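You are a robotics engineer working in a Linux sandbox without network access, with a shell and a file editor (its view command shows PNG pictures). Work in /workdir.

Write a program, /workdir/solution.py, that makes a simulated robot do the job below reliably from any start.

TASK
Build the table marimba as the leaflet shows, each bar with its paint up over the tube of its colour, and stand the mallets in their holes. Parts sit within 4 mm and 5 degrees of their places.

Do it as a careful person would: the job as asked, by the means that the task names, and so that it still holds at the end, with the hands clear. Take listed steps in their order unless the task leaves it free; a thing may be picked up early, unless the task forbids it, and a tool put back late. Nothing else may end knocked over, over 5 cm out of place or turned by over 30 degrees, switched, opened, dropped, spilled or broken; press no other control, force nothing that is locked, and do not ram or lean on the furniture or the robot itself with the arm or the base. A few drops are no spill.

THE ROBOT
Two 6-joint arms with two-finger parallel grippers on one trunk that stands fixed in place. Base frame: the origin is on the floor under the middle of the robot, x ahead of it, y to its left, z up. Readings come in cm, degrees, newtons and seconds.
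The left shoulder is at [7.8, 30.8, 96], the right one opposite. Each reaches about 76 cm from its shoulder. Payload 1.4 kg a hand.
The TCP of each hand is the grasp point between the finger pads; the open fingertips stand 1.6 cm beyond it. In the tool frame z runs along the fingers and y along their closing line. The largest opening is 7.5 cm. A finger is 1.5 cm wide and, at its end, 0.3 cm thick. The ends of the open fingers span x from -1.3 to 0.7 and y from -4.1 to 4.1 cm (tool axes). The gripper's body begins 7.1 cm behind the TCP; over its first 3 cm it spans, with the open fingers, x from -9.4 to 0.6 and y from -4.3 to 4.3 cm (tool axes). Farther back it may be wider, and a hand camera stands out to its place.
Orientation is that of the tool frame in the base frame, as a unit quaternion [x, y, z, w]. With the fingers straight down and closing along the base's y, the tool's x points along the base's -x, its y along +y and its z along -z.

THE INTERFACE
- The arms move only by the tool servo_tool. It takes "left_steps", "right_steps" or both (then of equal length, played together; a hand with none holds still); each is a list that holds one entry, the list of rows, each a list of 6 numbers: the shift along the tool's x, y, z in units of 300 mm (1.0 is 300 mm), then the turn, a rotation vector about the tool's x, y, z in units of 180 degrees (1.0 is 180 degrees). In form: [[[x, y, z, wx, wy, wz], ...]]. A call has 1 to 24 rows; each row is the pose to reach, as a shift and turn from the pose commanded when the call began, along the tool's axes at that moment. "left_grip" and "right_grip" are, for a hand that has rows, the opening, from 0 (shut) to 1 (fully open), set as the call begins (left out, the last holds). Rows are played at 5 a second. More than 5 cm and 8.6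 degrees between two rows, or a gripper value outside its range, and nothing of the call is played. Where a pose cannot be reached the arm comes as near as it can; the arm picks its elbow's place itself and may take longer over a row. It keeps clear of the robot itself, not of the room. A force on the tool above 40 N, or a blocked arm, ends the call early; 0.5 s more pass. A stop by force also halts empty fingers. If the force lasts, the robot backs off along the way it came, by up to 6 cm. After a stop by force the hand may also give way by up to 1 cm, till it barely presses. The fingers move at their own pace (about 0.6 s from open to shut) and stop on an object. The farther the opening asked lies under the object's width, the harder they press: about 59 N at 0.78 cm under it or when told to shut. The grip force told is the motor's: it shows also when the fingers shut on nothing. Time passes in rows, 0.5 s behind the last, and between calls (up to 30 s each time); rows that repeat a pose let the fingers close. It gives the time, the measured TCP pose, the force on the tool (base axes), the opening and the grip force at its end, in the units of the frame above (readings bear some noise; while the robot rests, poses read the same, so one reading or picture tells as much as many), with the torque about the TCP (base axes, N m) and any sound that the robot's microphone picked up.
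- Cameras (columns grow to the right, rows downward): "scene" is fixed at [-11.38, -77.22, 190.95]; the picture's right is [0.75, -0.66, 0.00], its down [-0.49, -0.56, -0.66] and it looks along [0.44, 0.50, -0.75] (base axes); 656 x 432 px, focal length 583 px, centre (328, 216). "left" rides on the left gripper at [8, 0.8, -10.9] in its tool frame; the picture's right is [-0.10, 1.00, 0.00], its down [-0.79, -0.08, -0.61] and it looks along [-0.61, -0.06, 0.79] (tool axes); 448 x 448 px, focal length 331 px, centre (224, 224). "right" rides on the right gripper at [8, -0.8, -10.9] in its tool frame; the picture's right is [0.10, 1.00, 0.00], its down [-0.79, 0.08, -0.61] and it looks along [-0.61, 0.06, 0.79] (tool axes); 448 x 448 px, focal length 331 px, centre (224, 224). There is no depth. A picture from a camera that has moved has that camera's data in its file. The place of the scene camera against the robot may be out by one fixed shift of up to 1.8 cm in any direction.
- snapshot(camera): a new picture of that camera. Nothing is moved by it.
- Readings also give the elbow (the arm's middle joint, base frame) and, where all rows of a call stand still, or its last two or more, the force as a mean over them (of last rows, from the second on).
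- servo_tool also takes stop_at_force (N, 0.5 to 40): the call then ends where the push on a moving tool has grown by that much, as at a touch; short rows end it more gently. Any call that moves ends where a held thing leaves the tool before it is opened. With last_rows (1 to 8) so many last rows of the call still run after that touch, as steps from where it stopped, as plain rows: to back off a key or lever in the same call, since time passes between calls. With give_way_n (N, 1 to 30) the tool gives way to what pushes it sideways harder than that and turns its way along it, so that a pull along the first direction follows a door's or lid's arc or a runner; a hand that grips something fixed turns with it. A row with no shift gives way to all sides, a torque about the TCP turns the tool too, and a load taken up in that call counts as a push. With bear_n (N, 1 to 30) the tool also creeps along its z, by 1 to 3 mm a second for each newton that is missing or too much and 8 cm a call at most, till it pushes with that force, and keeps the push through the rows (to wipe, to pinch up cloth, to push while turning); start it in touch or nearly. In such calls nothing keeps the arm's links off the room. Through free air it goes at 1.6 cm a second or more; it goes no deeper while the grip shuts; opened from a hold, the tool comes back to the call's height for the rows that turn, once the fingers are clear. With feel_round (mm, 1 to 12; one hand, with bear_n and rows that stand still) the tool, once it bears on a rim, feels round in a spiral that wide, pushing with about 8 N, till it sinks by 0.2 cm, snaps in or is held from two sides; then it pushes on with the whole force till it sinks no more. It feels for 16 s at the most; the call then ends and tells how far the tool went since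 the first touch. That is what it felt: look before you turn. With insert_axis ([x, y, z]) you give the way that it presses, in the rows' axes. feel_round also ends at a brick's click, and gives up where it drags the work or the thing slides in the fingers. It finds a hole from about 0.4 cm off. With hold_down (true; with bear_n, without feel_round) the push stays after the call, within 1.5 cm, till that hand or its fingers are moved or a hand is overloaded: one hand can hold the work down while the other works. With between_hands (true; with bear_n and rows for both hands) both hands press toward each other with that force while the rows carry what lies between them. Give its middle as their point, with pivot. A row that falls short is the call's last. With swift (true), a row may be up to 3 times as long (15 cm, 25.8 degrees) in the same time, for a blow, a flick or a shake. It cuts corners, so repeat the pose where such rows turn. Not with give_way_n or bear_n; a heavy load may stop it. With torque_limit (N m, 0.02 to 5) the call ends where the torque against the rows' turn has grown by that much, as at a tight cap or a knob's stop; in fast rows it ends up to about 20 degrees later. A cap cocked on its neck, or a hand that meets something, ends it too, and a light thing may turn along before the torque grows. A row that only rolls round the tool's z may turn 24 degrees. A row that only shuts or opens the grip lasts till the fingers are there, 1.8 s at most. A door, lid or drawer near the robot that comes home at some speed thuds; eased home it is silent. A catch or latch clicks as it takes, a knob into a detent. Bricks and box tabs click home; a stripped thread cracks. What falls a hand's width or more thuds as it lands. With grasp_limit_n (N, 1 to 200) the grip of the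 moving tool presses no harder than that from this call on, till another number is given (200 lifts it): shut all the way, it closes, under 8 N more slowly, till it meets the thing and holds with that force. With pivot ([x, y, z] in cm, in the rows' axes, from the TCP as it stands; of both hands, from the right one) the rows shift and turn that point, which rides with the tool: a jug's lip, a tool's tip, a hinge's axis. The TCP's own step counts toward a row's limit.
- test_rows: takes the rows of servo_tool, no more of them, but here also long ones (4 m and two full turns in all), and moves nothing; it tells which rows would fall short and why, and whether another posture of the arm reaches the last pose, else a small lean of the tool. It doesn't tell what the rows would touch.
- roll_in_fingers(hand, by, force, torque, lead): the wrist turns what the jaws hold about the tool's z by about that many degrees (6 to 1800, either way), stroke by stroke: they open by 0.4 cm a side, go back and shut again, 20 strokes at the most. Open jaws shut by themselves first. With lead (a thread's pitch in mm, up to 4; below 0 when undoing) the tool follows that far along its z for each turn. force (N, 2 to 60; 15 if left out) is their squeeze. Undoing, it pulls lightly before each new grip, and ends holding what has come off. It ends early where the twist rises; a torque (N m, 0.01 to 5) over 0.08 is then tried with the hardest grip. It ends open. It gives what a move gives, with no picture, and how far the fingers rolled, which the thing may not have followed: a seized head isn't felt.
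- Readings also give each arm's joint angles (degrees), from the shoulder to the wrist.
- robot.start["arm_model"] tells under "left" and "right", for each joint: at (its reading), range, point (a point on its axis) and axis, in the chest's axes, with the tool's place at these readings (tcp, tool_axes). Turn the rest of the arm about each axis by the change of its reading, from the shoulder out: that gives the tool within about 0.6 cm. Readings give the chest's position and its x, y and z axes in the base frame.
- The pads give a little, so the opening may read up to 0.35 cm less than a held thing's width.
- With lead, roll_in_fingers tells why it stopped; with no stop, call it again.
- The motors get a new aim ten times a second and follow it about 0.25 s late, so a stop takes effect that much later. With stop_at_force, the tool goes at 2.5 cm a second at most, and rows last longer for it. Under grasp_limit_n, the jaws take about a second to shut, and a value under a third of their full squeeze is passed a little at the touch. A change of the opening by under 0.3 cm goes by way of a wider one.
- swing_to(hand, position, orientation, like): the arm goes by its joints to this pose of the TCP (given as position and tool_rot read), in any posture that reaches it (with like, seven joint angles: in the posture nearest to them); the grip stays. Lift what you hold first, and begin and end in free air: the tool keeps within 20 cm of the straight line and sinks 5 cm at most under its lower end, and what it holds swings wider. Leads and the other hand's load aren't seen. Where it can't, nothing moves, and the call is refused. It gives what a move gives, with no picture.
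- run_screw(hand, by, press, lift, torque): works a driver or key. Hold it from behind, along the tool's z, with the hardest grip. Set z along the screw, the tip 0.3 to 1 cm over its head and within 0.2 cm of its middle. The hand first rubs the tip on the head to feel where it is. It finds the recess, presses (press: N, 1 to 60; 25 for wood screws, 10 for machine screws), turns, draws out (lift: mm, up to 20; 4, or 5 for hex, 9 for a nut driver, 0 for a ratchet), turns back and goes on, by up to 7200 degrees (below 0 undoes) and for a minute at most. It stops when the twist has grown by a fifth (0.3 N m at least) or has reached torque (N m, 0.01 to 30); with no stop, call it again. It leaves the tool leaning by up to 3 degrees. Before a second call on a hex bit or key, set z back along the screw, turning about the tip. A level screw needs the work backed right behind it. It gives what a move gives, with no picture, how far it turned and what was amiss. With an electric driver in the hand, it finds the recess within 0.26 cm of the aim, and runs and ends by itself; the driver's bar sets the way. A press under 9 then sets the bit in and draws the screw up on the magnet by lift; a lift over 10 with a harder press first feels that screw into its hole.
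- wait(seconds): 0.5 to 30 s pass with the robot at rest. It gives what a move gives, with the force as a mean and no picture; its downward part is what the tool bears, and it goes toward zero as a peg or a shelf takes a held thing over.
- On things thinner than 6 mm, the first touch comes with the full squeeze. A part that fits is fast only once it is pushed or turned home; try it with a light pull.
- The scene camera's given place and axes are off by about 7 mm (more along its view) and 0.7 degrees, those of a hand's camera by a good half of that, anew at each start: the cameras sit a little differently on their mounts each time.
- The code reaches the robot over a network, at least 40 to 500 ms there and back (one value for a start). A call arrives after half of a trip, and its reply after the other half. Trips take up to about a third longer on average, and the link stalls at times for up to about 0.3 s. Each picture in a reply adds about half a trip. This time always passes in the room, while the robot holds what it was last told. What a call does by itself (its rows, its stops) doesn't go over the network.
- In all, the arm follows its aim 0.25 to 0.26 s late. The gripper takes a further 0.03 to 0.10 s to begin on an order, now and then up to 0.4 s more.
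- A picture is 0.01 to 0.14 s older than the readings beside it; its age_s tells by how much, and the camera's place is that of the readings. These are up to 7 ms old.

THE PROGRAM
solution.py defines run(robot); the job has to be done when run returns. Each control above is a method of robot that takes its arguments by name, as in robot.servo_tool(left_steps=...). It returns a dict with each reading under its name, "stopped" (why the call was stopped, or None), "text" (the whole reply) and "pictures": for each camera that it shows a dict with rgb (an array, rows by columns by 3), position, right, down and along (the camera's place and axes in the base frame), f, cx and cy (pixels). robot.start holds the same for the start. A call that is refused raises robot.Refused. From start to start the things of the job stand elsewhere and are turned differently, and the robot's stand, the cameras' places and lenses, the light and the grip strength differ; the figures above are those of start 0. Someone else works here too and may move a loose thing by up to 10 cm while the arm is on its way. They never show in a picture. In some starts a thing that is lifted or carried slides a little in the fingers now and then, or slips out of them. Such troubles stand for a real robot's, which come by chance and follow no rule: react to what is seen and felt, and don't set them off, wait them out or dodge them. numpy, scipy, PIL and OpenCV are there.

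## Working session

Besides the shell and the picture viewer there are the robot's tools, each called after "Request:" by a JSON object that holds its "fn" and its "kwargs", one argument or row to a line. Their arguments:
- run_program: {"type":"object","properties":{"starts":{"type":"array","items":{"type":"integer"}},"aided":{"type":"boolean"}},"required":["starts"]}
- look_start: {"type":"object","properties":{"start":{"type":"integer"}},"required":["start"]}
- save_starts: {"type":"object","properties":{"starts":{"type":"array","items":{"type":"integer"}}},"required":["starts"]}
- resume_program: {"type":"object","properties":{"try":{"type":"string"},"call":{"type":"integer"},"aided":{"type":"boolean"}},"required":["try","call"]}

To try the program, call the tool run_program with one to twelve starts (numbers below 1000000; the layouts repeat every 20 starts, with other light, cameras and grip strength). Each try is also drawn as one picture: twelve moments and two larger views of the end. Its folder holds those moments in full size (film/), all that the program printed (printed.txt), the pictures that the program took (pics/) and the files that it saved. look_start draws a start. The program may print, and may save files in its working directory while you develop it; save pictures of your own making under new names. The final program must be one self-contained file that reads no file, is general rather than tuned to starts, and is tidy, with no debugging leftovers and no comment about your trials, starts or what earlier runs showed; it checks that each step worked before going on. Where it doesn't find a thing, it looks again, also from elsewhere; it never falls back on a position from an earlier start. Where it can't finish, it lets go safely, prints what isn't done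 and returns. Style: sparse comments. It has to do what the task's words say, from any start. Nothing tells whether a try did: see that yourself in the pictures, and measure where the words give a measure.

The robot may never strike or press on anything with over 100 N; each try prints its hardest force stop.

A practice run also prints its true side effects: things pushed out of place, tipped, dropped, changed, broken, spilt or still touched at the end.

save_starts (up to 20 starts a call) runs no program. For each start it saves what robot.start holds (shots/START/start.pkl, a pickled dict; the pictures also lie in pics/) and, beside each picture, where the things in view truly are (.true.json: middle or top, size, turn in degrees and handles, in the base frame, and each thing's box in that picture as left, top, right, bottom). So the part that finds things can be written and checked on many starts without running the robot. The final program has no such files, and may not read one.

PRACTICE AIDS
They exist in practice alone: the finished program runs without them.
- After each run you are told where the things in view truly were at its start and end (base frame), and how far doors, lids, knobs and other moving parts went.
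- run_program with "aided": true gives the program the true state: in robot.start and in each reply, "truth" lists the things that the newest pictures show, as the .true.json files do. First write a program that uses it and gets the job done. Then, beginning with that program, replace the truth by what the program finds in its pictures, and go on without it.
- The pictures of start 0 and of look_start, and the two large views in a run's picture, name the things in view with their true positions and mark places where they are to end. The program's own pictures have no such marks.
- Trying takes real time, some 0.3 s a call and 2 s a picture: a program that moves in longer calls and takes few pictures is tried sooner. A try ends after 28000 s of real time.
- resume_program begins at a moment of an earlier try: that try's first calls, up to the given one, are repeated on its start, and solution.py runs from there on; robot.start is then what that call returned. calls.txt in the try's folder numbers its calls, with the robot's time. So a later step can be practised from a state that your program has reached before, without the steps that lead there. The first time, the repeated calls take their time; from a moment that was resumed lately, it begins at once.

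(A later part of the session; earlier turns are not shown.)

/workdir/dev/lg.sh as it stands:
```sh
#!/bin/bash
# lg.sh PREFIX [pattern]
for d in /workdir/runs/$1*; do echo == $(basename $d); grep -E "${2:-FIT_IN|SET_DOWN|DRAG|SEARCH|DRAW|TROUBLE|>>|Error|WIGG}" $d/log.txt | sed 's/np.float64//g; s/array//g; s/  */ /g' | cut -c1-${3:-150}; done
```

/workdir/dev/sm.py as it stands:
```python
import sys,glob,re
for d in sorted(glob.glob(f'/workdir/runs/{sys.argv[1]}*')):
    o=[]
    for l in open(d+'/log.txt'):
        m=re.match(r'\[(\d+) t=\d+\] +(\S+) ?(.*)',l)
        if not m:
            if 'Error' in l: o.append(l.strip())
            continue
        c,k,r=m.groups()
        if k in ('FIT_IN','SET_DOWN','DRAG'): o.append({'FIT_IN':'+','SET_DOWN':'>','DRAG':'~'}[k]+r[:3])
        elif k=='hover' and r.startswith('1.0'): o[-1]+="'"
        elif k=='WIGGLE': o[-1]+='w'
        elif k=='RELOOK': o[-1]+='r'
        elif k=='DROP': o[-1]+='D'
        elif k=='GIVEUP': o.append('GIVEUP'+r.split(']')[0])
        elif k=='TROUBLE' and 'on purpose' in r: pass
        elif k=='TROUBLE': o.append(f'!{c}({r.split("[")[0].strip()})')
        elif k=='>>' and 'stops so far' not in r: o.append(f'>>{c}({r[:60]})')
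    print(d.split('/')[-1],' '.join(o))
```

Request:
{"fn": "run_program", "kwargs": {
  "starts": [108,111,112,113,114,115,116,117,118,119]
}}

```text
start 108: the program ran to its end; ended at 1063 s after 712 calls; force stops 0; side effects: none; picture: runs/024_start108/film.png
truly, at the start (base frame, cm): marimba frame middle [57.8, 11.9, 80.5], turned -93.0 degrees; pin rail middle [41.1, 14.2, 76.2], turned -90.0 degrees; marimba mallet middle [33.8, 24.9, 76.6], turned 10.0 degrees; pin rail middle [44.9, 14.7, 76.2], turned -91.0 degrees; marimba mallet middle [34.1, 1.4, 76.6], turned 8.0 degrees; red-rimmed bamboo tube middle [39.7, 52.4, 78.2], turned -91.0 degrees; red-tipped marimba bar middle [59.2, 50.8, 74.9], turned 0.0 degrees; orange-rimmed bamboo tube middle [36.3, 38.6, 77.8], turned -77.0 degrees; orange-tipped marimba bar middle [76.4, -19.7, 74.9], turned 0.0 degrees; yellow-rimmed bamboo tube middle [37.0, -23.4, 77.4], turned -84.0 degrees; yellow-tipped marimba bar middle [46.3, 50.4, 74.9], turned 5.0 degrees; green-rimmed bamboo tube middle [38.4, 63.1, 77.2], turned -119.0 degrees; green-tipped marimba bar middle [67.0, 52.4, 74.9], turned -12.0 degrees; teal-rimmed bamboo tube middle [34.1, -11.8, 76.9], turned -91.0 degrees; teal-tipped marimba bar middle [45.7, -20.2, 74.9], turned 8.0 degrees; blue-rimmed bamboo tube middle [34.7, 46.2, 76.6], turned -109.0 degrees
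truly, at the end (base frame, cm): marimba frame middle [57.8, 11.9, 80.5], turned -93.0 degrees; pin rail middle [62.2, 11.6, 87.4], turned -95.0 degrees; marimba mallet middle [58.7, 31.8, 90.9], turned -177.0 degrees; pin rail middle [53.3, 12.0, 87.4], turned -90.0 degrees; marimba mallet middle [57.1, -8.4, 90.9], turned 13.0 degrees; red-tipped marimba bar middle [58.5, 27.3, 88.0], turned -92.0 degrees; orange-rimmed bamboo tube middle [58.2, 22.9, 81.7], turned -105.0 degrees; orange-tipped marimba bar middle [58.2, 22.8, 88.0], turned 87.0 degrees; yellow-rimmed bamboo tube middle [58.0, 18.5, 82.1], turned -90.0 degrees; yellow-tipped marimba bar middle [58.1, 18.3, 88.0], turned -93.0 degrees; green-tipped marimba bar middle [57.9, 14.1, 88.0], turned -92.0 degrees; teal-rimmed bamboo tube middle [57.7, 9.7, 82.6], turned -82.0 degrees; teal-tipped marimba bar middle [57.5, 9.6, 88.0], turned 87.0 degrees; blue-tipped marimba bar middle [57.4, 5.4, 88.0], turned 87.0 degrees; purple-tipped marimba bar middle [57.4, 0.9, 88.0], turned 88.0 degrees; white-tipped marimba bar middle [57.1, -3.7, 88.0], turned -93.0 degrees
The marimba is built.

start 111: the program ran to its end; ended at 1504 s after 796 calls; force stops 0; side effects: none; picture: runs/024_start111/film.png
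truly, at the start (base frame, cm): marimba frame middle [64.4, -2.2, 80.5], turned -104.0 degrees; pin rail middle [43.9, -0.9, 76.2], turned -88.0 degrees; marimba mallet middle [37.8, 17.4, 76.6], turned 0.0 degrees; pin rail middle [49.2, -1.0, 76.2], turned -90.0 degrees; marimba mallet middle [36.9, -11.0, 76.6], turned 0.0 degrees; red-rimmed bamboo tube middle [44.0, 36.4, 78.2], turned -90.0 degrees; red-tipped marimba bar middle [63.8, 36.8, 74.9], turned -3.0 degrees; orange-rimmed bamboo tube middle [45.0, 24.6, 77.8], turned -93.0 degrees; orange-tipped marimba bar middle [72.1, -36.4, 74.9], turned 13.0 degrees; yellow-rimmed bamboo tube middle [44.0, -38.4, 77.4], turned -90.0 degrees; yellow-tipped marimba bar middle [51.4, 32.6, 74.9], turned 5.0 degrees; green-rimmed bamboo tube middle [37.3, 45.1, 77.2], turned -100.0 degrees; green-tipped marimba bar middle [72.3, 36.0, 74.9], turned -20.0 degrees; teal-rimmed bamboo tube middle [38.1, -27.3, 76.9], turned -91.0 degrees; teal-tipped marimba bar middle [50.1, -37.0, 74.9], turned -6.0 degrees; blue-rimmed bamboo tube middle [36.9, 34.9, 76.6], turned -92.0 degrees
truly, at the end (base frame, cm): marimba frame middle [62.1, -1.3, 80.5], turned -97.0 degrees; pin rail middle [66.5, -1.8, 87.4], turned -100.0 degrees; marimba mallet middle [64.7, 18.7, 90.9], turned -178.0 degrees; pin rail middle [57.7, -0.8, 87.4], turned -94.0 degrees; marimba mallet middle [59.6, -21.2, 90.9], turned 13.0 degrees; red-rimmed bamboo tube middle [63.9, 13.9, 81.3], turned -121.0 degrees; red-tipped marimba bar middle [63.8, 14.1, 88.0], turned -97.0 degrees; orange-rimmed bamboo tube middle [63.4, 9.6, 81.7], turned -156.0 degrees; orange-tipped marimba bar middle [63.4, 9.5, 88.0], turned -97.0 degrees; yellow-rimmed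 bamboo tube middle [62.9, 5.2, 82.1], turned -49.0 degrees; yellow-tipped marimba bar middle [62.9, 5.2, 88.0], turned 83.0 degrees; green-tipped marimba bar middle [62.4, 0.9, 88.0], turned -97.0 degrees; teal-tipped marimba bar middle [61.9, -3.4, 88.0], turned -97.0 degrees; blue-tipped marimba bar middle [61.4, -7.9, 88.0], turned 82.0 degrees; purple-tipped marimba bar middle [60.8, -12.2, 88.0], turned 83.0 degrees; white-tipped marimba bar middle [60.4, -16.7, 88.0], turned -97.0 degrees
The marimba is built.

start 112: the program ran to its end; ended at 1216 s after 746 calls; force stops 0; side effects: none; picture: runs/024_start112/film.png
truly, at the start (base frame, cm): marimba frame middle [63.3, -3.6, 80.5], turned -97.0 degrees; pin rail middle [44.3, -0.7, 76.2], turned -92.0 degrees; marimba mallet middle [39.2, 11.5, 76.6], turned -2.0 degrees; pin rail middle [50.6, 2.0, 76.2], turned -89.0 degrees; marimba mallet middle [39.4, -11.6, 76.6], turned 2.0 degrees; red-rimmed bamboo tube middle [45.0, 32.8, 78.2], turned -97.0 degrees; red-tipped marimba bar middle [63.9, 35.9, 74.9], turned 0.0 degrees; orange-rimmed bamboo tube middle [41.5, 24.8, 77.8], turned -91.0 degrees; orange-tipped marimba bar middle [76.2, -36.2, 74.9], turned -10.0 degrees; yellow-rimmed bamboo tube middle [44.0, -38.4, 77.4], turned -90.0 degrees; yellow-tipped marimba bar middle [50.5, 34.6, 74.9], turned 0.0 degrees; green-rimmed bamboo tube middle [38.5, 44.4, 77.2], turned -79.0 degrees; green-tipped marimba bar middle [72.2, 36.5, 74.9], turned 4.0 degrees; teal-rimmed bamboo tube middle [46.7, -26.2, 76.9], turned -105.0 degrees; teal-tipped marimba bar middle [51.1, -39.0, 74.9], turned -8.0 degrees; blue-rimmed bamboo tube middle [38.4, 35.4, 76.6], turned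 -86.0 degrees
truly, at the end (base frame, cm): marimba frame middle [63.3, -3.6, 80.5], turned -97.0 degrees; pin rail middle [67.7, -4.1, 87.4], turned -100.0 degrees; marimba mallet middle [65.7, 16.3, 90.9], turned 179.0 degrees; pin rail middle [58.8, -3.1, 87.4], turned -94.0 degrees; marimba mallet middle [60.8, -23.5, 90.9], turned 19.0 degrees; red-rimmed bamboo tube middle [65.1, 11.7, 81.3], turned -144.0 degrees; red-tipped marimba bar middle [65.1, 11.8, 88.0], turned -96.0 degrees; orange-rimmed bamboo tube middle [64.6, 7.3, 81.7], turned -96.0 degrees; orange-tipped marimba bar middle [64.5, 7.4, 88.0], turned 83.0 degrees; yellow-rimmed bamboo tube middle [64.0, 2.9, 82.1], turned -44.0 degrees; yellow-tipped marimba bar middle [64.0, 2.9, 88.0], turned -97.0 degrees; green-tipped marimba bar middle [63.4, -1.3, 88.0], turned -97.0 degrees; teal-tipped marimba bar middle [62.8, -5.8, 88.0], turned -97.0 degrees; blue-tipped marimba bar middle [62.3, -10.3, 88.0], turned 84.0 degrees; purple-tipped marimba bar middle [61.8, -14.6, 88.0], turned -97.0 degrees; white-rimmed bamboo tube middle [61.3, -18.9, 83.2], turned -77.0 degrees
The marimba is built.

start 113: the program ran to its end; ended at 1439 s after 883 calls; force stops 0; side effects: none; picture: runs/024_start113/film.png
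truly, at the start (base frame, cm): marimba frame middle [65.1, -1.1, 80.5], turned -73.0 degrees; pin rail middle [44.9, -1.2, 76.2], turned -89.0 degrees; marimba mallet middle [38.5, 16.8, 76.6], turned 1.0 degrees; pin rail middle [49.2, -1.0, 76.2], turned -90.0 degrees; marimba mallet middle [37.9, -13.5, 76.6], turned 2.0 degrees; red-rimmed bamboo tube middle [45.2, 39.6, 78.2], turned -91.0 degrees; red-tipped marimba bar middle [63.6, 34.8, 74.9], turned 2.0 degrees; orange-rimmed bamboo tube middle [44.7, 26.9, 77.8], turned -87.0 degrees; orange-tipped marimba bar middle [70.5, -35.1, 74.9], turned -4.0 degrees; yellow-rimmed bamboo tube middle [44.0, -38.4, 77.4], turned -90.0 degrees; yellow-tipped marimba bar middle [51.2, 35.0, 74.9], turned -1.0 degrees; green-rimmed bamboo tube middle [40.3, 47.4, 77.2], turned -81.0 degrees; green-tipped marimba bar middle [78.8, 32.1, 74.9], turned 12.0 degrees; teal-rimmed bamboo tube middle [39.7, -26.5, 76.9], turned -88.0 degrees; teal-tipped marimba bar middle [50.5, -38.9, 74.9], turned -1.0 degrees; blue-rimmed bamboo tube middle [44.8, 33.0, 76.6], turned -114.0 degrees
truly, at the end (base frame, cm): marimba frame middle [63.9, -1.8, 80.5], turned -76.0 degrees; pin rail middle [68.2, -0.8, 87.4], turned -79.0 degrees; marimba mallet middle [59.0, 17.4, 90.9], turned -180.0 degrees; pin rail middle [59.5, -2.8, 87.4], turned -74.0 degrees; marimba mallet middle [68.5, -21.3, 90.9], turned 37.0 degrees; red-rimmed bamboo tube middle [60.2, 13.1, 81.3], turned -124.0 degrees; red-tipped marimba bar middle [60.2, 13.3, 88.0], turned 103.0 degrees; orange-rimmed bamboo tube middle [61.2, 8.9, 81.7], turned -121.0 degrees; orange-tipped marimba bar middle [61.2, 8.8, 88.0], turned 103.0 degrees; yellow-tipped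 marimba bar middle [62.2, 4.6, 88.0], turned -78.0 degrees; green-tipped marimba bar middle [63.3, 0.5, 88.0], turned 103.0 degrees; teal-tipped marimba bar middle [64.3, -3.8, 88.0], turned 103.0 degrees; blue-tipped marimba bar middle [65.3, -8.2, 88.0], turned -77.0 degrees; purple-tipped marimba bar middle [66.4, -12.6, 88.0], turned -77.0 degrees; white-rimmed bamboo tube middle [67.4, -16.8, 83.2], turned -19.0 degrees; white-tipped marimba bar middle [67.5, -16.8, 88.0], turned 104.0 degrees
The marimba is built.

start 114: the program ran to its end; ended at 1383 s after 806 calls; force stops 0; side effects: none; picture: runs/024_start114/film.png
truly, at the start (base frame, cm): marimba frame middle [66.0, -1.8, 80.5], turned -104.0 degrees; pin rail middle [43.5, 0.3, 76.2], turned -89.0 degrees; marimba mallet middle [37.6, 15.7, 76.6], turned 1.0 degrees; pin rail middle [50.1, 1.7, 76.2], turned -91.0 degrees; marimba mallet middle [37.1, -5.6, 76.6], turned 4.0 degrees; red-rimmed bamboo tube middle [44.0, 36.4, 78.2], turned -90.0 degrees; red-tipped marimba bar middle [65.0, 36.5, 74.9], turned 0.0 degrees; orange-rimmed bamboo tube middle [44.3, 25.3, 77.8], turned -90.0 degrees; orange-tipped marimba bar middle [73.6, -35.9, 74.9], turned -12.0 degrees; yellow-rimmed bamboo tube middle [44.0, -38.4, 77.4], turned -90.0 degrees; yellow-tipped marimba bar middle [50.8, 36.4, 74.9], turned 5.0 degrees; green-rimmed bamboo tube middle [41.7, 47.0, 77.2], turned -105.0 degrees; green-tipped marimba bar middle [77.4, 36.3, 74.9], turned 5.0 degrees; teal-rimmed bamboo tube middle [40.8, -25.4, 76.9], turned -75.0 degrees; teal-tipped marimba bar middle [49.8, -33.9, 74.9], turned 1.0 degrees; blue-rimmed bamboo tube middle [38.4, 34.3, 76.6], turned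 -96.0 degrees
truly, at the end (base frame, cm): marimba frame middle [63.1, -0.7, 80.5], turned -95.0 degrees; pin rail middle [67.5, -1.2, 87.4], turned -98.0 degrees; marimba mallet middle [61.0, -20.4, 90.9], turned -80.0 degrees; pin rail middle [58.6, -0.3, 87.4], turned -92.0 degrees; marimba mallet middle [64.9, 19.2, 90.9], turned -45.0 degrees; red-rimmed bamboo tube middle [64.5, 14.6, 81.3], turned -117.0 degrees; red-tipped marimba bar middle [64.4, 14.7, 88.0], turned -96.0 degrees; orange-rimmed bamboo tube middle [64.1, 10.3, 81.7], turned -146.0 degrees; orange-tipped marimba bar middle [64.0, 10.1, 88.0], turned 84.0 degrees; yellow-rimmed bamboo tube middle [63.7, 5.8, 82.1], turned -44.0 degrees; yellow-tipped marimba bar middle [63.7, 5.9, 88.0], turned -97.0 degrees; green-rimmed bamboo tube middle [63.2, 1.5, 82.3], turned -155.0 degrees; green-tipped marimba bar middle [63.3, 1.4, 88.0], turned -95.0 degrees; teal-tipped marimba bar middle [62.7, -3.0, 88.0], turned 85.0 degrees; blue-tipped marimba bar middle [62.4, -7.3, 88.0], turned 84.0 degrees; purple-tipped marimba bar middle [61.9, -11.7, 88.0], turned -95.0 degrees
The marimba is built.

start 115: the program ran to its end; ended at 1781 s after 953 calls; force stops 0; side effects: none; picture: runs/024_start115/film.png
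truly, at the start (base frame, cm): marimba frame middle [66.4, 0.2, 80.5], turned -85.0 degrees; pin rail middle [44.4, -0.8, 76.2], turned -86.0 degrees; marimba mallet middle [38.0, 12.4, 76.6], turned 0.0 degrees; pin rail middle [52.3, -3.6, 76.2], turned -92.0 degrees; marimba mallet middle [38.4, -17.7, 76.6], turned -1.0 degrees; red-rimmed bamboo tube middle [44.0, 36.4, 78.2], turned -90.0 degrees; red-tipped marimba bar middle [64.0, 34.7, 74.9], turned -6.0 degrees; orange-rimmed bamboo tube middle [44.0, 25.2, 77.8], turned -90.0 degrees; orange-tipped marimba bar middle [73.9, -33.3, 74.9], turned -27.0 degrees; yellow-rimmed bamboo tube middle [43.9, -38.2, 77.4], turned -90.0 degrees; yellow-tipped marimba bar middle [50.4, 33.8, 74.9], turned 6.0 degrees; green-rimmed bamboo tube middle [47.9, 48.1, 77.2], turned -117.0 degrees; green-tipped marimba bar middle [72.7, 32.8, 74.9], turned 2.0 degrees; teal-rimmed bamboo tube middle [45.4, -26.6, 76.9], turned -92.0 degrees; teal-tipped marimba bar middle [50.8, -39.6, 74.9], turned 6.0 degrees; blue-rimmed bamboo tube middle [37.6, 29.4, 76.6], turned -94.0 degrees
truly, at the end (base frame, cm): marimba frame middle [66.4, 0.2, 80.5], turned -85.0 degrees; pin rail middle [70.8, 0.7, 87.4], turned -88.0 degrees; marimba mallet middle [64.5, 20.1, 90.9], turned 179.0 degrees; pin rail middle [61.9, -0.2, 87.4], turned -82.0 degrees; marimba mallet middle [68.2, -19.7, 90.9], turned 30.0 degrees; red-rimmed bamboo tube middle [64.9, 15.6, 81.3], turned -98.0 degrees; red-tipped marimba bar middle [64.9, 15.7, 88.0], turned -85.0 degrees; orange-rimmed bamboo tube middle [65.5, 11.2, 81.7], turned -128.0 degrees; orange-tipped marimba bar middle [65.5, 11.2, 88.0], turned -85.0 degrees; yellow-rimmed bamboo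 tube middle [65.8, 6.9, 82.1], turned -34.0 degrees; yellow-tipped marimba bar middle [65.8, 6.7, 88.0], turned 95.0 degrees; green-tipped marimba bar middle [66.3, 2.4, 88.0], turned 95.0 degrees; teal-tipped marimba bar middle [66.7, -1.8, 88.0], turned 95.0 degrees; blue-tipped marimba bar middle [67.0, -6.2, 88.0], turned -85.0 degrees; purple-tipped marimba bar middle [67.3, -10.7, 88.0], turned -85.0 degrees; white-tipped marimba bar middle [67.7, -15.2, 88.0], turned 95.0 degrees
The marimba is built.

start 116: the program ran to its end; ended at 1257 s after 757 calls; force stops 0; side effects: none; picture: runs/024_start116/film.png
truly, at the start (base frame, cm): marimba frame middle [60.7, -0.8, 80.5], turned -87.0 degrees; pin rail middle [45.5, -1.9, 76.2], turned -89.0 degrees; marimba mallet middle [38.4, 10.6, 76.6], turned 5.0 degrees; pin rail middle [49.2, -1.0, 76.2], turned -90.0 degrees; marimba mallet middle [38.7, -12.5, 76.6], turned -8.0 degrees; red-rimmed bamboo tube middle [45.0, 32.3, 78.2], turned -94.0 degrees; red-tipped marimba bar middle [62.9, 34.7, 74.9], turned 2.0 degrees; orange-rimmed bamboo tube middle [43.6, 24.7, 77.8], turned -76.0 degrees; orange-tipped marimba bar middle [70.4, -35.0, 74.9], turned -2.0 degrees; yellow-rimmed bamboo tube middle [44.0, -38.4, 77.4], turned -90.0 degrees; yellow-tipped marimba bar middle [51.0, 35.7, 74.9], turned -2.0 degrees; green-rimmed bamboo tube middle [39.9, 39.5, 77.2], turned -77.0 degrees; green-tipped marimba bar middle [72.0, 34.3, 74.9], turned 19.0 degrees; teal-rimmed bamboo tube middle [42.0, -27.1, 76.9], turned -87.0 degrees; teal-tipped marimba bar middle [49.9, -35.8, 74.9], turned -5.0 degrees; blue-rimmed bamboo tube middle [38.3, 32.4, 76.6], turned -116.0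 degrees
truly, at the end (base frame, cm): marimba frame middle [60.7, -0.8, 80.5], turned -87.0 degrees; pin rail middle [65.2, -0.5, 87.4], turned -90.0 degrees; marimba mallet middle [61.9, -20.7, 90.9], turned -93.0 degrees; pin rail middle [56.2, -1.0, 87.4], turned -84.0 degrees; marimba mallet middle [59.5, 19.2, 90.9], turned -52.0 degrees; red-rimmed bamboo tube middle [59.8, 14.6, 81.3], turned -117.0 degrees; red-tipped marimba bar middle [59.8, 14.7, 88.0], turned -87.0 degrees; orange-rimmed bamboo tube middle [60.1, 10.2, 81.7], turned -112.0 degrees; orange-tipped marimba bar middle [60.1, 10.2, 88.0], turned 93.0 degrees; yellow-rimmed bamboo tube middle [60.3, 5.8, 82.1], turned -35.0 degrees; yellow-tipped marimba bar middle [60.3, 5.7, 88.0], turned 93.0 degrees; green-tipped marimba bar middle [60.6, 1.3, 88.0], turned 93.0 degrees; teal-tipped marimba bar middle [60.8, -3.0, 88.0], turned 93.0 degrees; blue-tipped marimba bar middle [61.1, -7.3, 88.0], turned 92.0 degrees; purple-tipped marimba bar middle [61.4, -11.7, 88.0], turned 93.0 degrees; white-tipped marimba bar middle [61.6, -16.2, 88.0], turned -87.0 degrees
The marimba is built.

start 117: the program ran to its end; ended at 1276 s after 764 calls; force stops 0; side effects: none; picture: runs/024_start117/film.png
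truly, at the start (base frame, cm): marimba frame middle [63.4, 1.8, 80.5], turned -83.0 degrees; pin rail middle [43.5, 3.1, 76.2], turned -91.0 degrees; marimba mallet middle [38.0, 13.7, 76.6], turned 9.0 degrees; pin rail middle [49.4, 6.3, 76.2], turned -90.0 degrees; marimba mallet middle [37.2, -7.1, 76.6], turned -5.0 degrees; red-rimmed bamboo tube middle [37.7, 29.2, 78.2], turned -117.0 degrees; red-tipped marimba bar middle [64.2, 39.1, 74.9], turned -7.0 degrees; orange-rimmed bamboo tube middle [44.0, 30.2, 77.8], turned -90.0 degrees; orange-tipped marimba bar middle [72.8, -33.4, 74.9], turned 10.0 degrees; yellow-rimmed bamboo tube middle [43.5, -33.5, 77.4], turned -88.0 degrees; yellow-tipped marimba bar middle [50.3, 39.6, 74.9], turned 1.0 degrees; green-rimmed bamboo tube middle [41.7, 48.9, 77.2], turned -65.0 degrees; green-tipped marimba bar middle [72.9, 36.8, 74.9], turned 1.0 degrees; teal-rimmed bamboo tube middle [42.5, -22.0, 76.9], turned -88.0 degrees; teal-tipped marimba bar middle [50.9, -29.7, 74.9], turned 6.0 degrees; blue-rimmed bamboo tube middle [42.2, 39.4, 76.6], turned -88.0 degrees
truly, at the end (base frame, cm): marimba frame middle [63.4, 1.8, 80.5], turned -83.0 degrees; pin rail middle [67.8, 2.3, 87.4], turned -86.0 degrees; marimba mallet middle [65.6, -18.3, 90.9], turned -88.0 degrees; pin rail middle [59.0, 1.3, 87.4], turned -80.0 degrees; marimba mallet middle [61.0, 21.6, 90.9], turned -38.0 degrees; red-rimmed bamboo tube middle [61.6, 17.0, 81.3], turned -132.0 degrees; red-tipped marimba bar middle [61.6, 17.1, 88.0], turned -83.0 degrees; orange-rimmed bamboo tube middle [62.1, 12.7, 81.7], turned -135.0 degrees; orange-tipped marimba bar middle [62.1, 12.7, 88.0], turned 96.0 degrees; yellow-rimmed bamboo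 tube middle [62.6, 8.3, 82.1], turned -36.0 degrees; yellow-tipped marimba bar middle [62.7, 8.2, 88.0], turned -84.0 degrees; green-tipped marimba bar middle [63.1, 4.0, 88.0], turned 96.0 degrees; teal-tipped marimba bar middle [63.6, -0.5, 88.0], turned 96.0 degrees; blue-tipped marimba bar middle [64.2, -4.7, 88.0], turned -83.0 degrees; purple-tipped marimba bar middle [64.7, -9.2, 88.0], turned 96.0 degrees; white-tipped marimba bar middle [65.2, -13.6, 88.0], turned 96.0 degrees
The marimba is built.

start 118: the program ran to its end; ended at 1083 s after 661 calls; force stops 0; side effects: none; picture: runs/024_start118/film.png
truly, at the start (base frame, cm): marimba frame middle [62.2, -3.0, 80.5], turned -86.0 degrees; pin rail middle [46.0, -2.1, 76.2], turned -90.0 degrees; marimba mallet middle [39.1, 9.0, 76.6], turned 11.0 degrees; pin rail middle [49.2, -1.0, 76.2], turned -90.0 degrees; marimba mallet middle [38.8, -13.9, 76.6], turned -7.0 degrees; red-rimmed bamboo tube middle [44.3, 36.5, 78.2], turned -86.0 degrees; red-tipped marimba bar middle [63.2, 35.5, 74.9], turned 3.0 degrees; orange-rimmed bamboo tube middle [43.2, 24.0, 77.8], turned -97.0 degrees; orange-tipped marimba bar middle [69.9, -40.8, 74.9], turned 2.0 degrees; yellow-rimmed bamboo tube middle [44.0, -38.4, 77.4], turned -90.0 degrees; yellow-tipped marimba bar middle [50.3, 35.9, 74.9], turned 0.0 degrees; green-rimmed bamboo tube middle [42.7, 45.0, 77.2], turned -117.0 degrees; green-tipped marimba bar middle [72.5, 35.6, 74.9], turned 0.0 degrees; teal-rimmed bamboo tube middle [48.6, -27.8, 76.9], turned -101.0 degrees; teal-tipped marimba bar middle [51.2, -40.1, 74.9], turned 2.0 degrees; blue-rimmed bamboo tube middle [36.9, 28.7, 76.6], turned -86.0 degrees
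truly, at the end (base frame, cm): marimba frame middle [62.2, -3.0, 80.5], turned -86.0 degrees; pin rail middle [66.6, -2.7, 87.4], turned -88.0 degrees; marimba mallet middle [63.7, -22.9, 90.9], turned -91.0 degrees; pin rail middle [57.7, -3.4, 87.4], turned -83.0 degrees; marimba mallet middle [60.7, 16.9, 90.9], turned -60.0 degrees; red-rimmed bamboo tube middle [60.9, 12.3, 81.3], turned -114.0 degrees; red-tipped marimba bar middle [61.0, 12.3, 88.0], turned -86.0 degrees; orange-rimmed bamboo tube middle [61.3, 8.0, 81.7], turned -130.0 degrees; orange-tipped marimba bar middle [61.4, 7.8, 88.0], turned 95.0 degrees; yellow-tipped marimba bar middle [61.7, 3.6, 88.0], turned -85.0 degrees; green-tipped marimba bar middle [62.1, -0.7, 88.0], turned -85.0 degrees; teal-tipped marimba bar middle [62.2, -5.2, 88.0], turned 94.0 degrees; blue-tipped marimba bar middle [62.8, -9.7, 88.0], turned 95.0 degrees; purple-tipped marimba bar middle [63.0, -14.0, 88.0], turned 95.0 degrees; white-rimmed bamboo tube middle [63.3, -18.4, 83.2], turned -106.0 degrees; white-tipped marimba bar middle [63.4, -18.5, 88.0], turned -86.0 degrees
The marimba is built.

start 119: the program ran to its end; ended at 1258 s after 743 calls; force stops 0; side effects: none; picture: runs/024_start119/film.png
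truly, at the start (base frame, cm): marimba frame middle [61.2, 0.8, 80.5], turned -85.0 degrees; pin rail middle [44.6, -2.0, 76.2], turned -91.0 degrees; marimba mallet middle [37.3, 14.6, 76.6], turned -7.0 degrees; pin rail middle [49.2, -1.0, 76.2], turned -90.0 degrees; marimba mallet middle [38.6, -9.4, 76.6], turned 9.0 degrees; red-rimmed bamboo tube middle [42.2, 36.4, 78.2], turned -93.0 degrees; red-tipped marimba bar middle [64.3, 35.5, 74.9], turned 6.0 degrees; orange-rimmed bamboo tube middle [44.1, 24.4, 77.8], turned -88.0 degrees; orange-tipped marimba bar middle [71.9, -39.3, 74.9], turned -7.0 degrees; yellow-rimmed bamboo tube middle [44.0, -38.4, 77.4], turned -90.0 degrees; yellow-tipped marimba bar middle [51.3, 34.8, 74.9], turned 0.0 degrees; green-rimmed bamboo tube middle [39.4, 47.2, 77.2], turned -87.0 degrees; green-tipped marimba bar middle [77.3, 26.0, 74.9], turned 15.0 degrees; teal-rimmed bamboo tube middle [39.4, -25.0, 76.9], turned -102.0 degrees; teal-tipped marimba bar middle [50.1, -39.1, 74.9], turned -2.0 degrees; blue-rimmed bamboo tube middle [38.6, 30.3, 76.6], turned -85.0 degrees
truly, at the end (base frame, cm): marimba frame middle [61.2, 0.8, 80.5], turned -85.0 degrees; pin rail middle [65.6, 1.1, 87.4], turned -88.0 degrees; marimba mallet middle [59.6, 20.7, 90.9], turned -170.0 degrees; pin rail middle [56.7, 0.4, 87.4], turned -82.0 degrees; marimba mallet middle [62.7, -19.1, 90.9], turned 30.0 degrees; red-rimmed bamboo tube middle [59.9, 16.1, 81.3], turned -118.0 degrees; red-tipped marimba bar middle [59.8, 16.2, 88.0], turned 95.0 degrees; orange-rimmed bamboo tube middle [60.2, 11.7, 81.7], turned -123.0 degrees; orange-tipped marimba bar middle [60.2, 11.7, 88.0], turned 94.0 degrees; yellow-tipped marimba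 bar middle [60.5, 7.3, 88.0], turned 94.0 degrees; green-tipped marimba bar middle [61.0, 3.1, 88.0], turned 95.0 degrees; teal-tipped marimba bar middle [61.2, -1.6, 88.0], turned 94.0 degrees; blue-tipped marimba bar middle [61.7, -5.7, 88.0], turned -86.0 degrees; purple-tipped marimba bar middle [61.9, -10.2, 88.0], turned -85.0 degrees; white-tipped marimba bar middle [62.3, -14.6, 88.0], turned -84.0 degrees; mallet rest middle [37.3, 14.7, 75.5], turned -97.0 degrees
The marimba is built.
```

```bash
cd /workdir/dev; python sm.py 024 | cut -c1-420; ./lg.sh 024 'TROUBLE|UNSEEN|LOCATE' 220 | head -60
```

```text
024_start108 +ora' +gre'w +red'w +yel' +tea'w +whi' +blu' +pur'w +rai'w +rai' +yel' +red' ~gre +gre' >whi ~blu >blu ~ora >ora +ora' +blu' +whi' +tea' +pur'w +mal'w +mal'w'w'w'w'w'
024_start111 +red' +gre' +ora' +yel' +whi'w +pur' +tea' +blu'r +rai'w +rai' +yel' >pur ~red +red' ~gre +gre' >whi ~blu >blu ~ora >ora +ora >>518(stopped in row 8 (left hand): the held thing left the tool; ) !518(an arm was stopped on its way) !526(no way to mount the orange bar) +ora' +whi'w' +blu' +tea'w >pur +pur'w +malr'w >malr +mal'w
024_start112 +ora'w +gre'w +red' +yel >>109(stopped in row 8 (right hand): the held thing left the tool;) !109(an arm was stopped on its way) +yel'w +whi'w +pur' +tea'w >blu +blu' +rai' +rai'w +yel' >pur ~red +red' ~gre +gre' >whi ~blu >blu ~ora >ora +ora' +whi' +blu'w +pur' +tea'w +mal' +mal'w'
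024_start113 +red' +ora'w +gre' +yel'w +pur'w +tea' +whi' >blu +blu'w +rai'w +rai'w'w >yel +yel' >pur ~red +red' >whi ~blu ~blu >blu ~ora !536(the right arm cannot reach that far) ~ora >ora +ora' ~gre ~gre ~gre >gre +gre' +pur' +tea'w +whi' +blu' +mal' +mal'w'w +mal !868(the mallet is not between the fingers)
024_start114 +red' +gre' +ora' +yel'w +whi'w' +pur'w +tea'w +blu' +rai'w +rai' +yel' >pur ~red +red' >whi ~blu >blu ~ora >ora +orar' ~gre +gre' +whi'w +blu' +tea' >pur +pur' +mal' +mal'w +mal !751(the frame is not in sight) +mal'
024_start115 +red' +ora' +gre' +yel'w +whi' +blu' +pur'w +tea' +rai'w +rai' >yel +yel >>362(stopped in row 9 (left hand): the held thing left the tool; ) !362(an arm was stopped on its way) +yel' >pur ~red +red' ~gre ~gre !464(the left arm cannot reach that far) ~gre !483(the green bar is not in sight) ~gre ~gre ~gre >>526(stopped in row 1 (left hand): the arm was blocked (hand on s) !526(an arm was stopped on its wa
024_start116 +red'w +gre' +ora' +yel'w +whi' +pur' +blu' +tea' +rai'w +rai' >yel +yel' >pur ~red +red' >tea >whi ~blu >blu ~ora >ora +ora'w' ~gre +gre' +whi' +blu'w'w'w' +tear' +pur' +mal' +mal'rw
024_start117 +red' +gre !44(the green tube has moved) +ora' +gre' +yel'w +whi'w +tea' +pur' +blu'w +rai'w +rai' +yel' >pur ~red +red' ~gre +gre' ~ora >tea ~whi >whi ~blu >blu ~ora >ora +ora' +whi' +blu' +tea' >pur +pur' +mal' +mal' !747(no way to mount the mallet)
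024_start118 +red' +ora'w +gre' +yel' +whi' +pur'w +blu' +tea' +rai' +rai' +yel'w >pur ~red +red' >whi ~blu >blu ~ora +ora' ~gre +gre' +whi' +blu' +pur' +tea'w +mal'w +mal'
024_start119 +red' +ora' +gre' +yel' +whi' +pur' +tea'w +blu' +rai'w +rai'w >yel +yel' >pur ~red +red' >whi ~blu ~blu >blu ~ora >ora +ora' ~gre ~gre +gre' +whi'w' +blu' +tea'w +pur' +mal' +mal'rw
== 024_start108
== 024_start111
[518 t=951] TROUBLE an arm was stopped on its way ['fit_in:1619', 'carry:1594', 'travel:1240', '_fo:1976', 'follow:1116']
[522 t=958] LOCATE orange bar (([52.02, -2.19, 82.33]), 166) (np.int64(1), np.False_) [(6.8, [3.9, 4.9], 14.0), (6.2, [3.2, 4.6], 14.0), (5.9, [4.2, 3.8], 14.0)]
[526 t=968] LOCATE orange bar (([54.02, -6.34, 80.3 ]), 130) (np.int64(2), np.False_) [(7.2, [6.4, 2.9, 3.5, -2.4], 14.0), (5.9, [5.4, 4.9, 1.3, -3.0], 14.0), (4.0, [7.0, 1.5, -0.5, -0.5], 14.0)]
[526 t=968] TROUBLE no way to mount the orange bar
[535 t=994] LOCATE orange bar (([59.93, -9.94, 76.01]), 171) (np.int64(1), np.False_) [(5.8, [8.6, 3.1, -0.3, -1.3], 14.0), (4.8, [4.1, 3.2, 2.2, -2.6], 14.0), (4.6, [8.2, 0.7, -0.2], 14.0)]
[537 t=1000] LOCATE orange bar (([48.71, -8.62, 74.04]), 0) (np.int64(3), True) [(16.1, [8.1, 3.3, 4.4, 2.2], 0.2), (16.0, [8.1, 3.3, 4.3, 2.2], 0.2), (11.9, [3.9, 4.3, 3.5, 2.2], 14.0)]
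[541 t=1011] LOCATE orange bar (([48.7 , -8.57, 74.03]), 0) (np.int64(3), True) [(21.5, [15.0, 5.0, 4.0, 2.2], 0.2), (21.4, [15.0, 4.9, 4.0, 2.3], 0.2), (19.0, [15.0, 2.8, 4.0, 2.3], 0.2)]
== 024_start112
[109 t=175] TROUBLE an arm was stopped on its way ['fit_in:1619', 'carry:1594', 'travel:1240', '_fo:1976', 'follow:1116']
[113 t=181] LOCATE yellow tube (([ 45.02, -36.22, 74.05]), 0) (np.int64(1), True) [(8.0, [4.8, 4.6], 0.2), (7.9, [4.7, 4.5], 0.2), (6.9, [4.7, 4.6], 14.0)]
[117 t=191] LOCATE yellow tube (([ 45.04, -36.22, 74.07]), 0) (np.int64(3), True) [(22.6, [14.9, 3.8, 3.9, 4.6], 0.2), (22.5, [14.8, 4.0, 3.7, 4.4], 0.2), (19.7, [14.8, 3.8, 3.9, 4.6], 14.0)]
== 024_start113
[536 t=822] TROUBLE the right arm cannot reach that far ['drag:1763', 'glide:1129']
[851 t=1370] LOCATE mallet False (0, False) [(1.0, [1.9], 14.0), (0.5, [0.9], 14.0), (0.4, [0.8], 14.0)]
[853 t=1374] LOCATE mallet (([59.32, 16.84, 90.82]), 0) (np.int64(1), False) [(4.2, [2.4, 2.4], 1.5), (0.5, [3.0, -1.1], 14.0), (0.3, [3.6, -1.5], 14.0)]
[857 t=1383] LOCATE mallet (([59.22, 16.86, 90.82]), 2) (np.int64(3), False) [(10.6, [2.7, 2.6, 2.8, 2.5], 1.5), (3.2, [0.1, 3.1], 14.0), (0.6, [1.3], 14.0)]
[868 t=1406] TROUBLE the mallet is not between the fingers ['fit_in:1618', 'take:1532', 'inspect:1487', '<genexpr>:1487', 'inspect_hand:1491']
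[872 t=1411] LOCATE mallet (([59.3 , 16.65, 90.72]), 2) (np.int64(1), False) [(5.2, [2.9, 3.0], 1.5), (2.9, [2.9, 1.4], 14.0), (2.7, [2.1, 1.7], 14.0)]
[876 t=1420] LOCATE mallet (([59.29, 16.6 , 90.71]), 2) (np.int64(3), False) [(11.8, [4.9, 2.9, 2.0, 2.9], 1.5), (2.5, [0.4, 2.3], 14.0), (0.4, [0.8], 14.0)]
== 024_start114
[704 t=1161] LOCATE mallet False (0, False) [(1.0, [2.1], 14.0), (0.9, [1.8], 14.0), (-1.2, [1.4, -0.5, -0.7, -0.7], 14.0)]
[706 t=1165] LOCATE mallet (([65.14, 18.87, 90.74]), 1) (np.int64(1), False) [(4.3, [2.4, 2.6], 1.5), (2.8, [2.7, 1.4], 14.0), (2.5, [2.5, 1.3], 14.0)]
[707 t=1170] LOCATE mallet (([65.14, 18.87, 90.74]), 1) (np.int64(1), False) [(4.4, [2.4, 2.7], 1.5), (3.0, [2.6, 1.7], 14.0), (2.4, [1.1, 1.8], 14.0)]
[709 t=1174] LOCATE mallet (([65.14, 18.95, 90.74]), 2) (np.int64(2), False) [(7.3, [4.0, 2.7, 1.6], 1.5), (1.3, [2.7], 14.0), (1.2, [2.5], 14.0)]
[710 t=1179] LOCATE mallet (([65.14, 18.95, 90.74]), 2) (np.int64(2), False) [(7.4, [4.1, 2.7, 1.7], 1.5), (1.2, [2.4], 14.0), (1.2, [-1.4, 1.9], 14.0)]
[751 t=1258] TROUBLE the frame is not in sight ['fit_in:1620', 'expect_frame:1557']
[774 t=1314] LOCATE mallet (([37.62, 15.67, 76.82]), 90) (np.int64(3), np.False_) [(22.2, [14.6, 4.0, 5.7, 5.2], 14.0), (22.2, [14.6, 4.0, 5.6, 5.2], 14.0), (22.0, [14.6, 3.9, 5.6, 5.2], 14.0)]
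== 024_start115
[362 t=556] TROUBLE an arm was stopped on its way ['fit_in:1619', 'carry:1594', 'travel:1240', '_fo:1976', 'follow:1116']
[366 t=562] LOCATE yellow bar (([48.32, 11.8 , 74.47]), 0) (np.int64(1), True) [(6.0, [5.4, 2.5], 0.2), (5.8, [5.0, 2.5], 0.2), (5.7, [5.0, 2.4], 0.2)]
[370 t=571] LOCATE yellow bar (([48.28, 11.8 , 74.48]), 0) (np.int64(3), True) [(20.9, [17.9, 3.4, 3.2, 2.6], 0.2), (20.5, [17.9, 3.3, 3.0, 2.5], 0.2), (20.3, [17.9, 3.3, 3.1, 2.3], 0.2)]
[464 t=754] TROUBLE the left arm cannot reach that far ['drag:1763', 'glide:1129']
[471 t=767] LOCATE green bar False (0, False) [(2.0, [-0.7, 2.3], 14.0), (0.4, [0.8], 14.0), (-2.3, [-3.8, -0.4], 14.0)]
[474 t=776] LOCATE green bar False (0, False) [(1.2, [2.1], 0.2), (1.2, [2.0], 0.2), (0.8, [0.2, 0.6], 0.2)]
[476 t=780] LOCATE green bar (([70.89, 33.72, 74.5 ]), 0) (np.int64(1), True) [(7.9, [4.3, 4.7], 0.2), (7.9, [4.4, 4.7], 0.2), (7.9, [4.4, 4.7], 0.2)]
[481 t=793] LOCATE green bar (([70.82, 33.71, 74.5 ]), 0) (np.int64(2), True) [(17.4, [11.7, 5.1, 4.2], 0.2), (17.4, [11.8, 4.1, 5.1], 0.2), (17.3, [11.8, 4.1, 5.0], 0.2)]
[483 t=803] TROUBLE the green bar is not in sight ['drag:1762', 'watch:1481']
[490 t=817] LOCATE green bar False (0, False) [(-0.8, [-1.0, -0.3], 14.0), (-2.8, [1.2, -2.1, -1.3], 14.0), (-2.8, [1.6, -1.0, -2.6], 14.0)]
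[493 t=825] LOCATE green bar False (0, False) [(1.1, [1.9], 0.2), (0.1, [1.3, -0.5], 14.0), (-0.3, [1.2, -0.9], 14.0)]
[495 t=830] LOCATE green bar (([70.89, 33.66, 74.51]), 0) (np.int64(1), True) [(7.6, [2.9, 2.8, 2.4], 0.2), (7.6, [4.4, 4.4], 0.2), (7.6, [4.3, 4.5], 0.2)]
[500 t=843] LOCATE green bar (([70.81, 33.72, 74.51]), 0) (np.int64(2), True) [(17.2, [11.7, 4.3, 4.8], 0.2), (17.1, [11.7, 4.3, 4.8], 0.2), (17.1, [11.7, 4.2, 4.8], 0.2)]
[526 t=904] TROUBLE an arm was stopped on its way ['drag:1765', 'glide:1130', '_fo:1976', 'follow:1116']
[533 t=918] LOCATE green bar False (0, False) [(1.3, [0.6, 1.0], 14.0), (0.6, [-0.1, 0.6], 14.0), (-2.1, [0.9, -1.3, -1.2], 14.0)]
[536 t=926] LOCATE green bar (([ 59.11, -11.87, 83.84]), 128) (np.int64(1), np.False_) [(2.6, [-0.7, 3.0], 14.0), (2.5, [1.2, 1.9], 14.0), (1.1, [2.0], 0.2)]
[540 t=932] LOCATE green bar (([ 62.89, -11.26, 77.3 ]), 44) (np.int64(1), np.False_) [(11.2, [2.4, 3.0, 3.1, 2.5], 0.2), (3.7, [2.7, 1.9, 0.6, -0.1], 14.0), (2.9, [5.0], 0.2)]
[542 t=938] LOCATE green bar (([ 62.46, -10.41, 77.58]), 43) (np.int64(2), np.False_) [(7.1, [3.0, 2.1, 0.5, 3.0], 14.0), (6.6, [3.3, 1.7, 1.2, 2.0], 14.0), (3.5, [2.3, 1.1, 0.2, 0.9], 14.0)]
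[546 t=948] LOCATE green bar False (0, False) [(7.1, [1.2, 2.2, 3.3], 0.2), (2.4, [4.1], 0.2), (2.3, [4.1], 0.2)]
[548 t=954] LOCATE green bar False (0, False) [(9.1, [-0.2, 2.1, 3.3, 2.6], 0.2), (2.6, [4.6], 0.2), (2.5, [4.3], 0.2)]
[550 t=959] LOCATE green bar (([60.39, 1.6 , 80.51]), 149) (np.int64(1), np.False_) [(3.4, [2.7, 2.1], 14.0), (3.1, [0.8, 1.1, 1.6], 14.0), (0.4, [0.7], 0.2)]
[556 t=980] LOCATE green bar False (0, False) [(0.3, [4.2, -0.6, -1.1], 14.0), (0.0, [5.7, -2.0, -0.8], 14.0), (-2.7, [6.2, -3.0, -2.7], 14.0)]
[559 t=991] LOCATE green bar False (0, False) [(1.5, [2.7], 0.2), (1.3, [2.2], 0.2), (1.2, [2.0], 0.2)]
[561 t=995] LOCATE green bar False (0, False) [(1.8, [0.9, 1.5, -0.2], 14.0), (1.2, [2.1], 0.2), (1.1, [1.9], 0.2)]
[563 t=1001] LOCATE green bar (([70.8 , 33.95, 74.69]), 8) (np.int64(2), np.False_) [(5.7, [0.4, 3.7, 1.8], 14.0), (2.8, [1.1, 2.2], 14.0), (2.2, [-0.4, 1.3, 1.2], 14.0)]
[566 t=1009] LOCATE green bar (([71.08, 33.75, 74.5 ]), 0) (np.int64(2), True) [(9.2, [3.6, 4.0, 2.2], 0.2), (9.1, [3.6, 3.9, 2.2], 0.2), (7.2, [3.3, 4.1, 1.4], 14.0)]
[568 t=1019] TROUBLE the green bar is not in sight ['drag:1762', 'watch:1481']
[575 t=1032] LOCATE green bar False (0, False) [(1.2, [-0.2, 1.3], 14.0), (-0.1, [-0.0, -0.1], 14.0), (-2.1, [1.2, -1.4, -1.3], 14.0)]
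[578 t=1040] LOCATE green bar False (0, False) [(1.1, [1.9], 0.2), (0.9, [0.1, 0.7], 0.2), (-0.1, [1.8, -1.0], 14.0)]
[580 t=1044] LOCATE green bar (([71.11, 33.76, 74.51]), 0) (np.int64(1), True) [(7.8, [4.2, 4.7], 0.2), (7.8, [4.1, 4.7], 0.2), (7.7, [4.1, 4.7], 0.2)]
```

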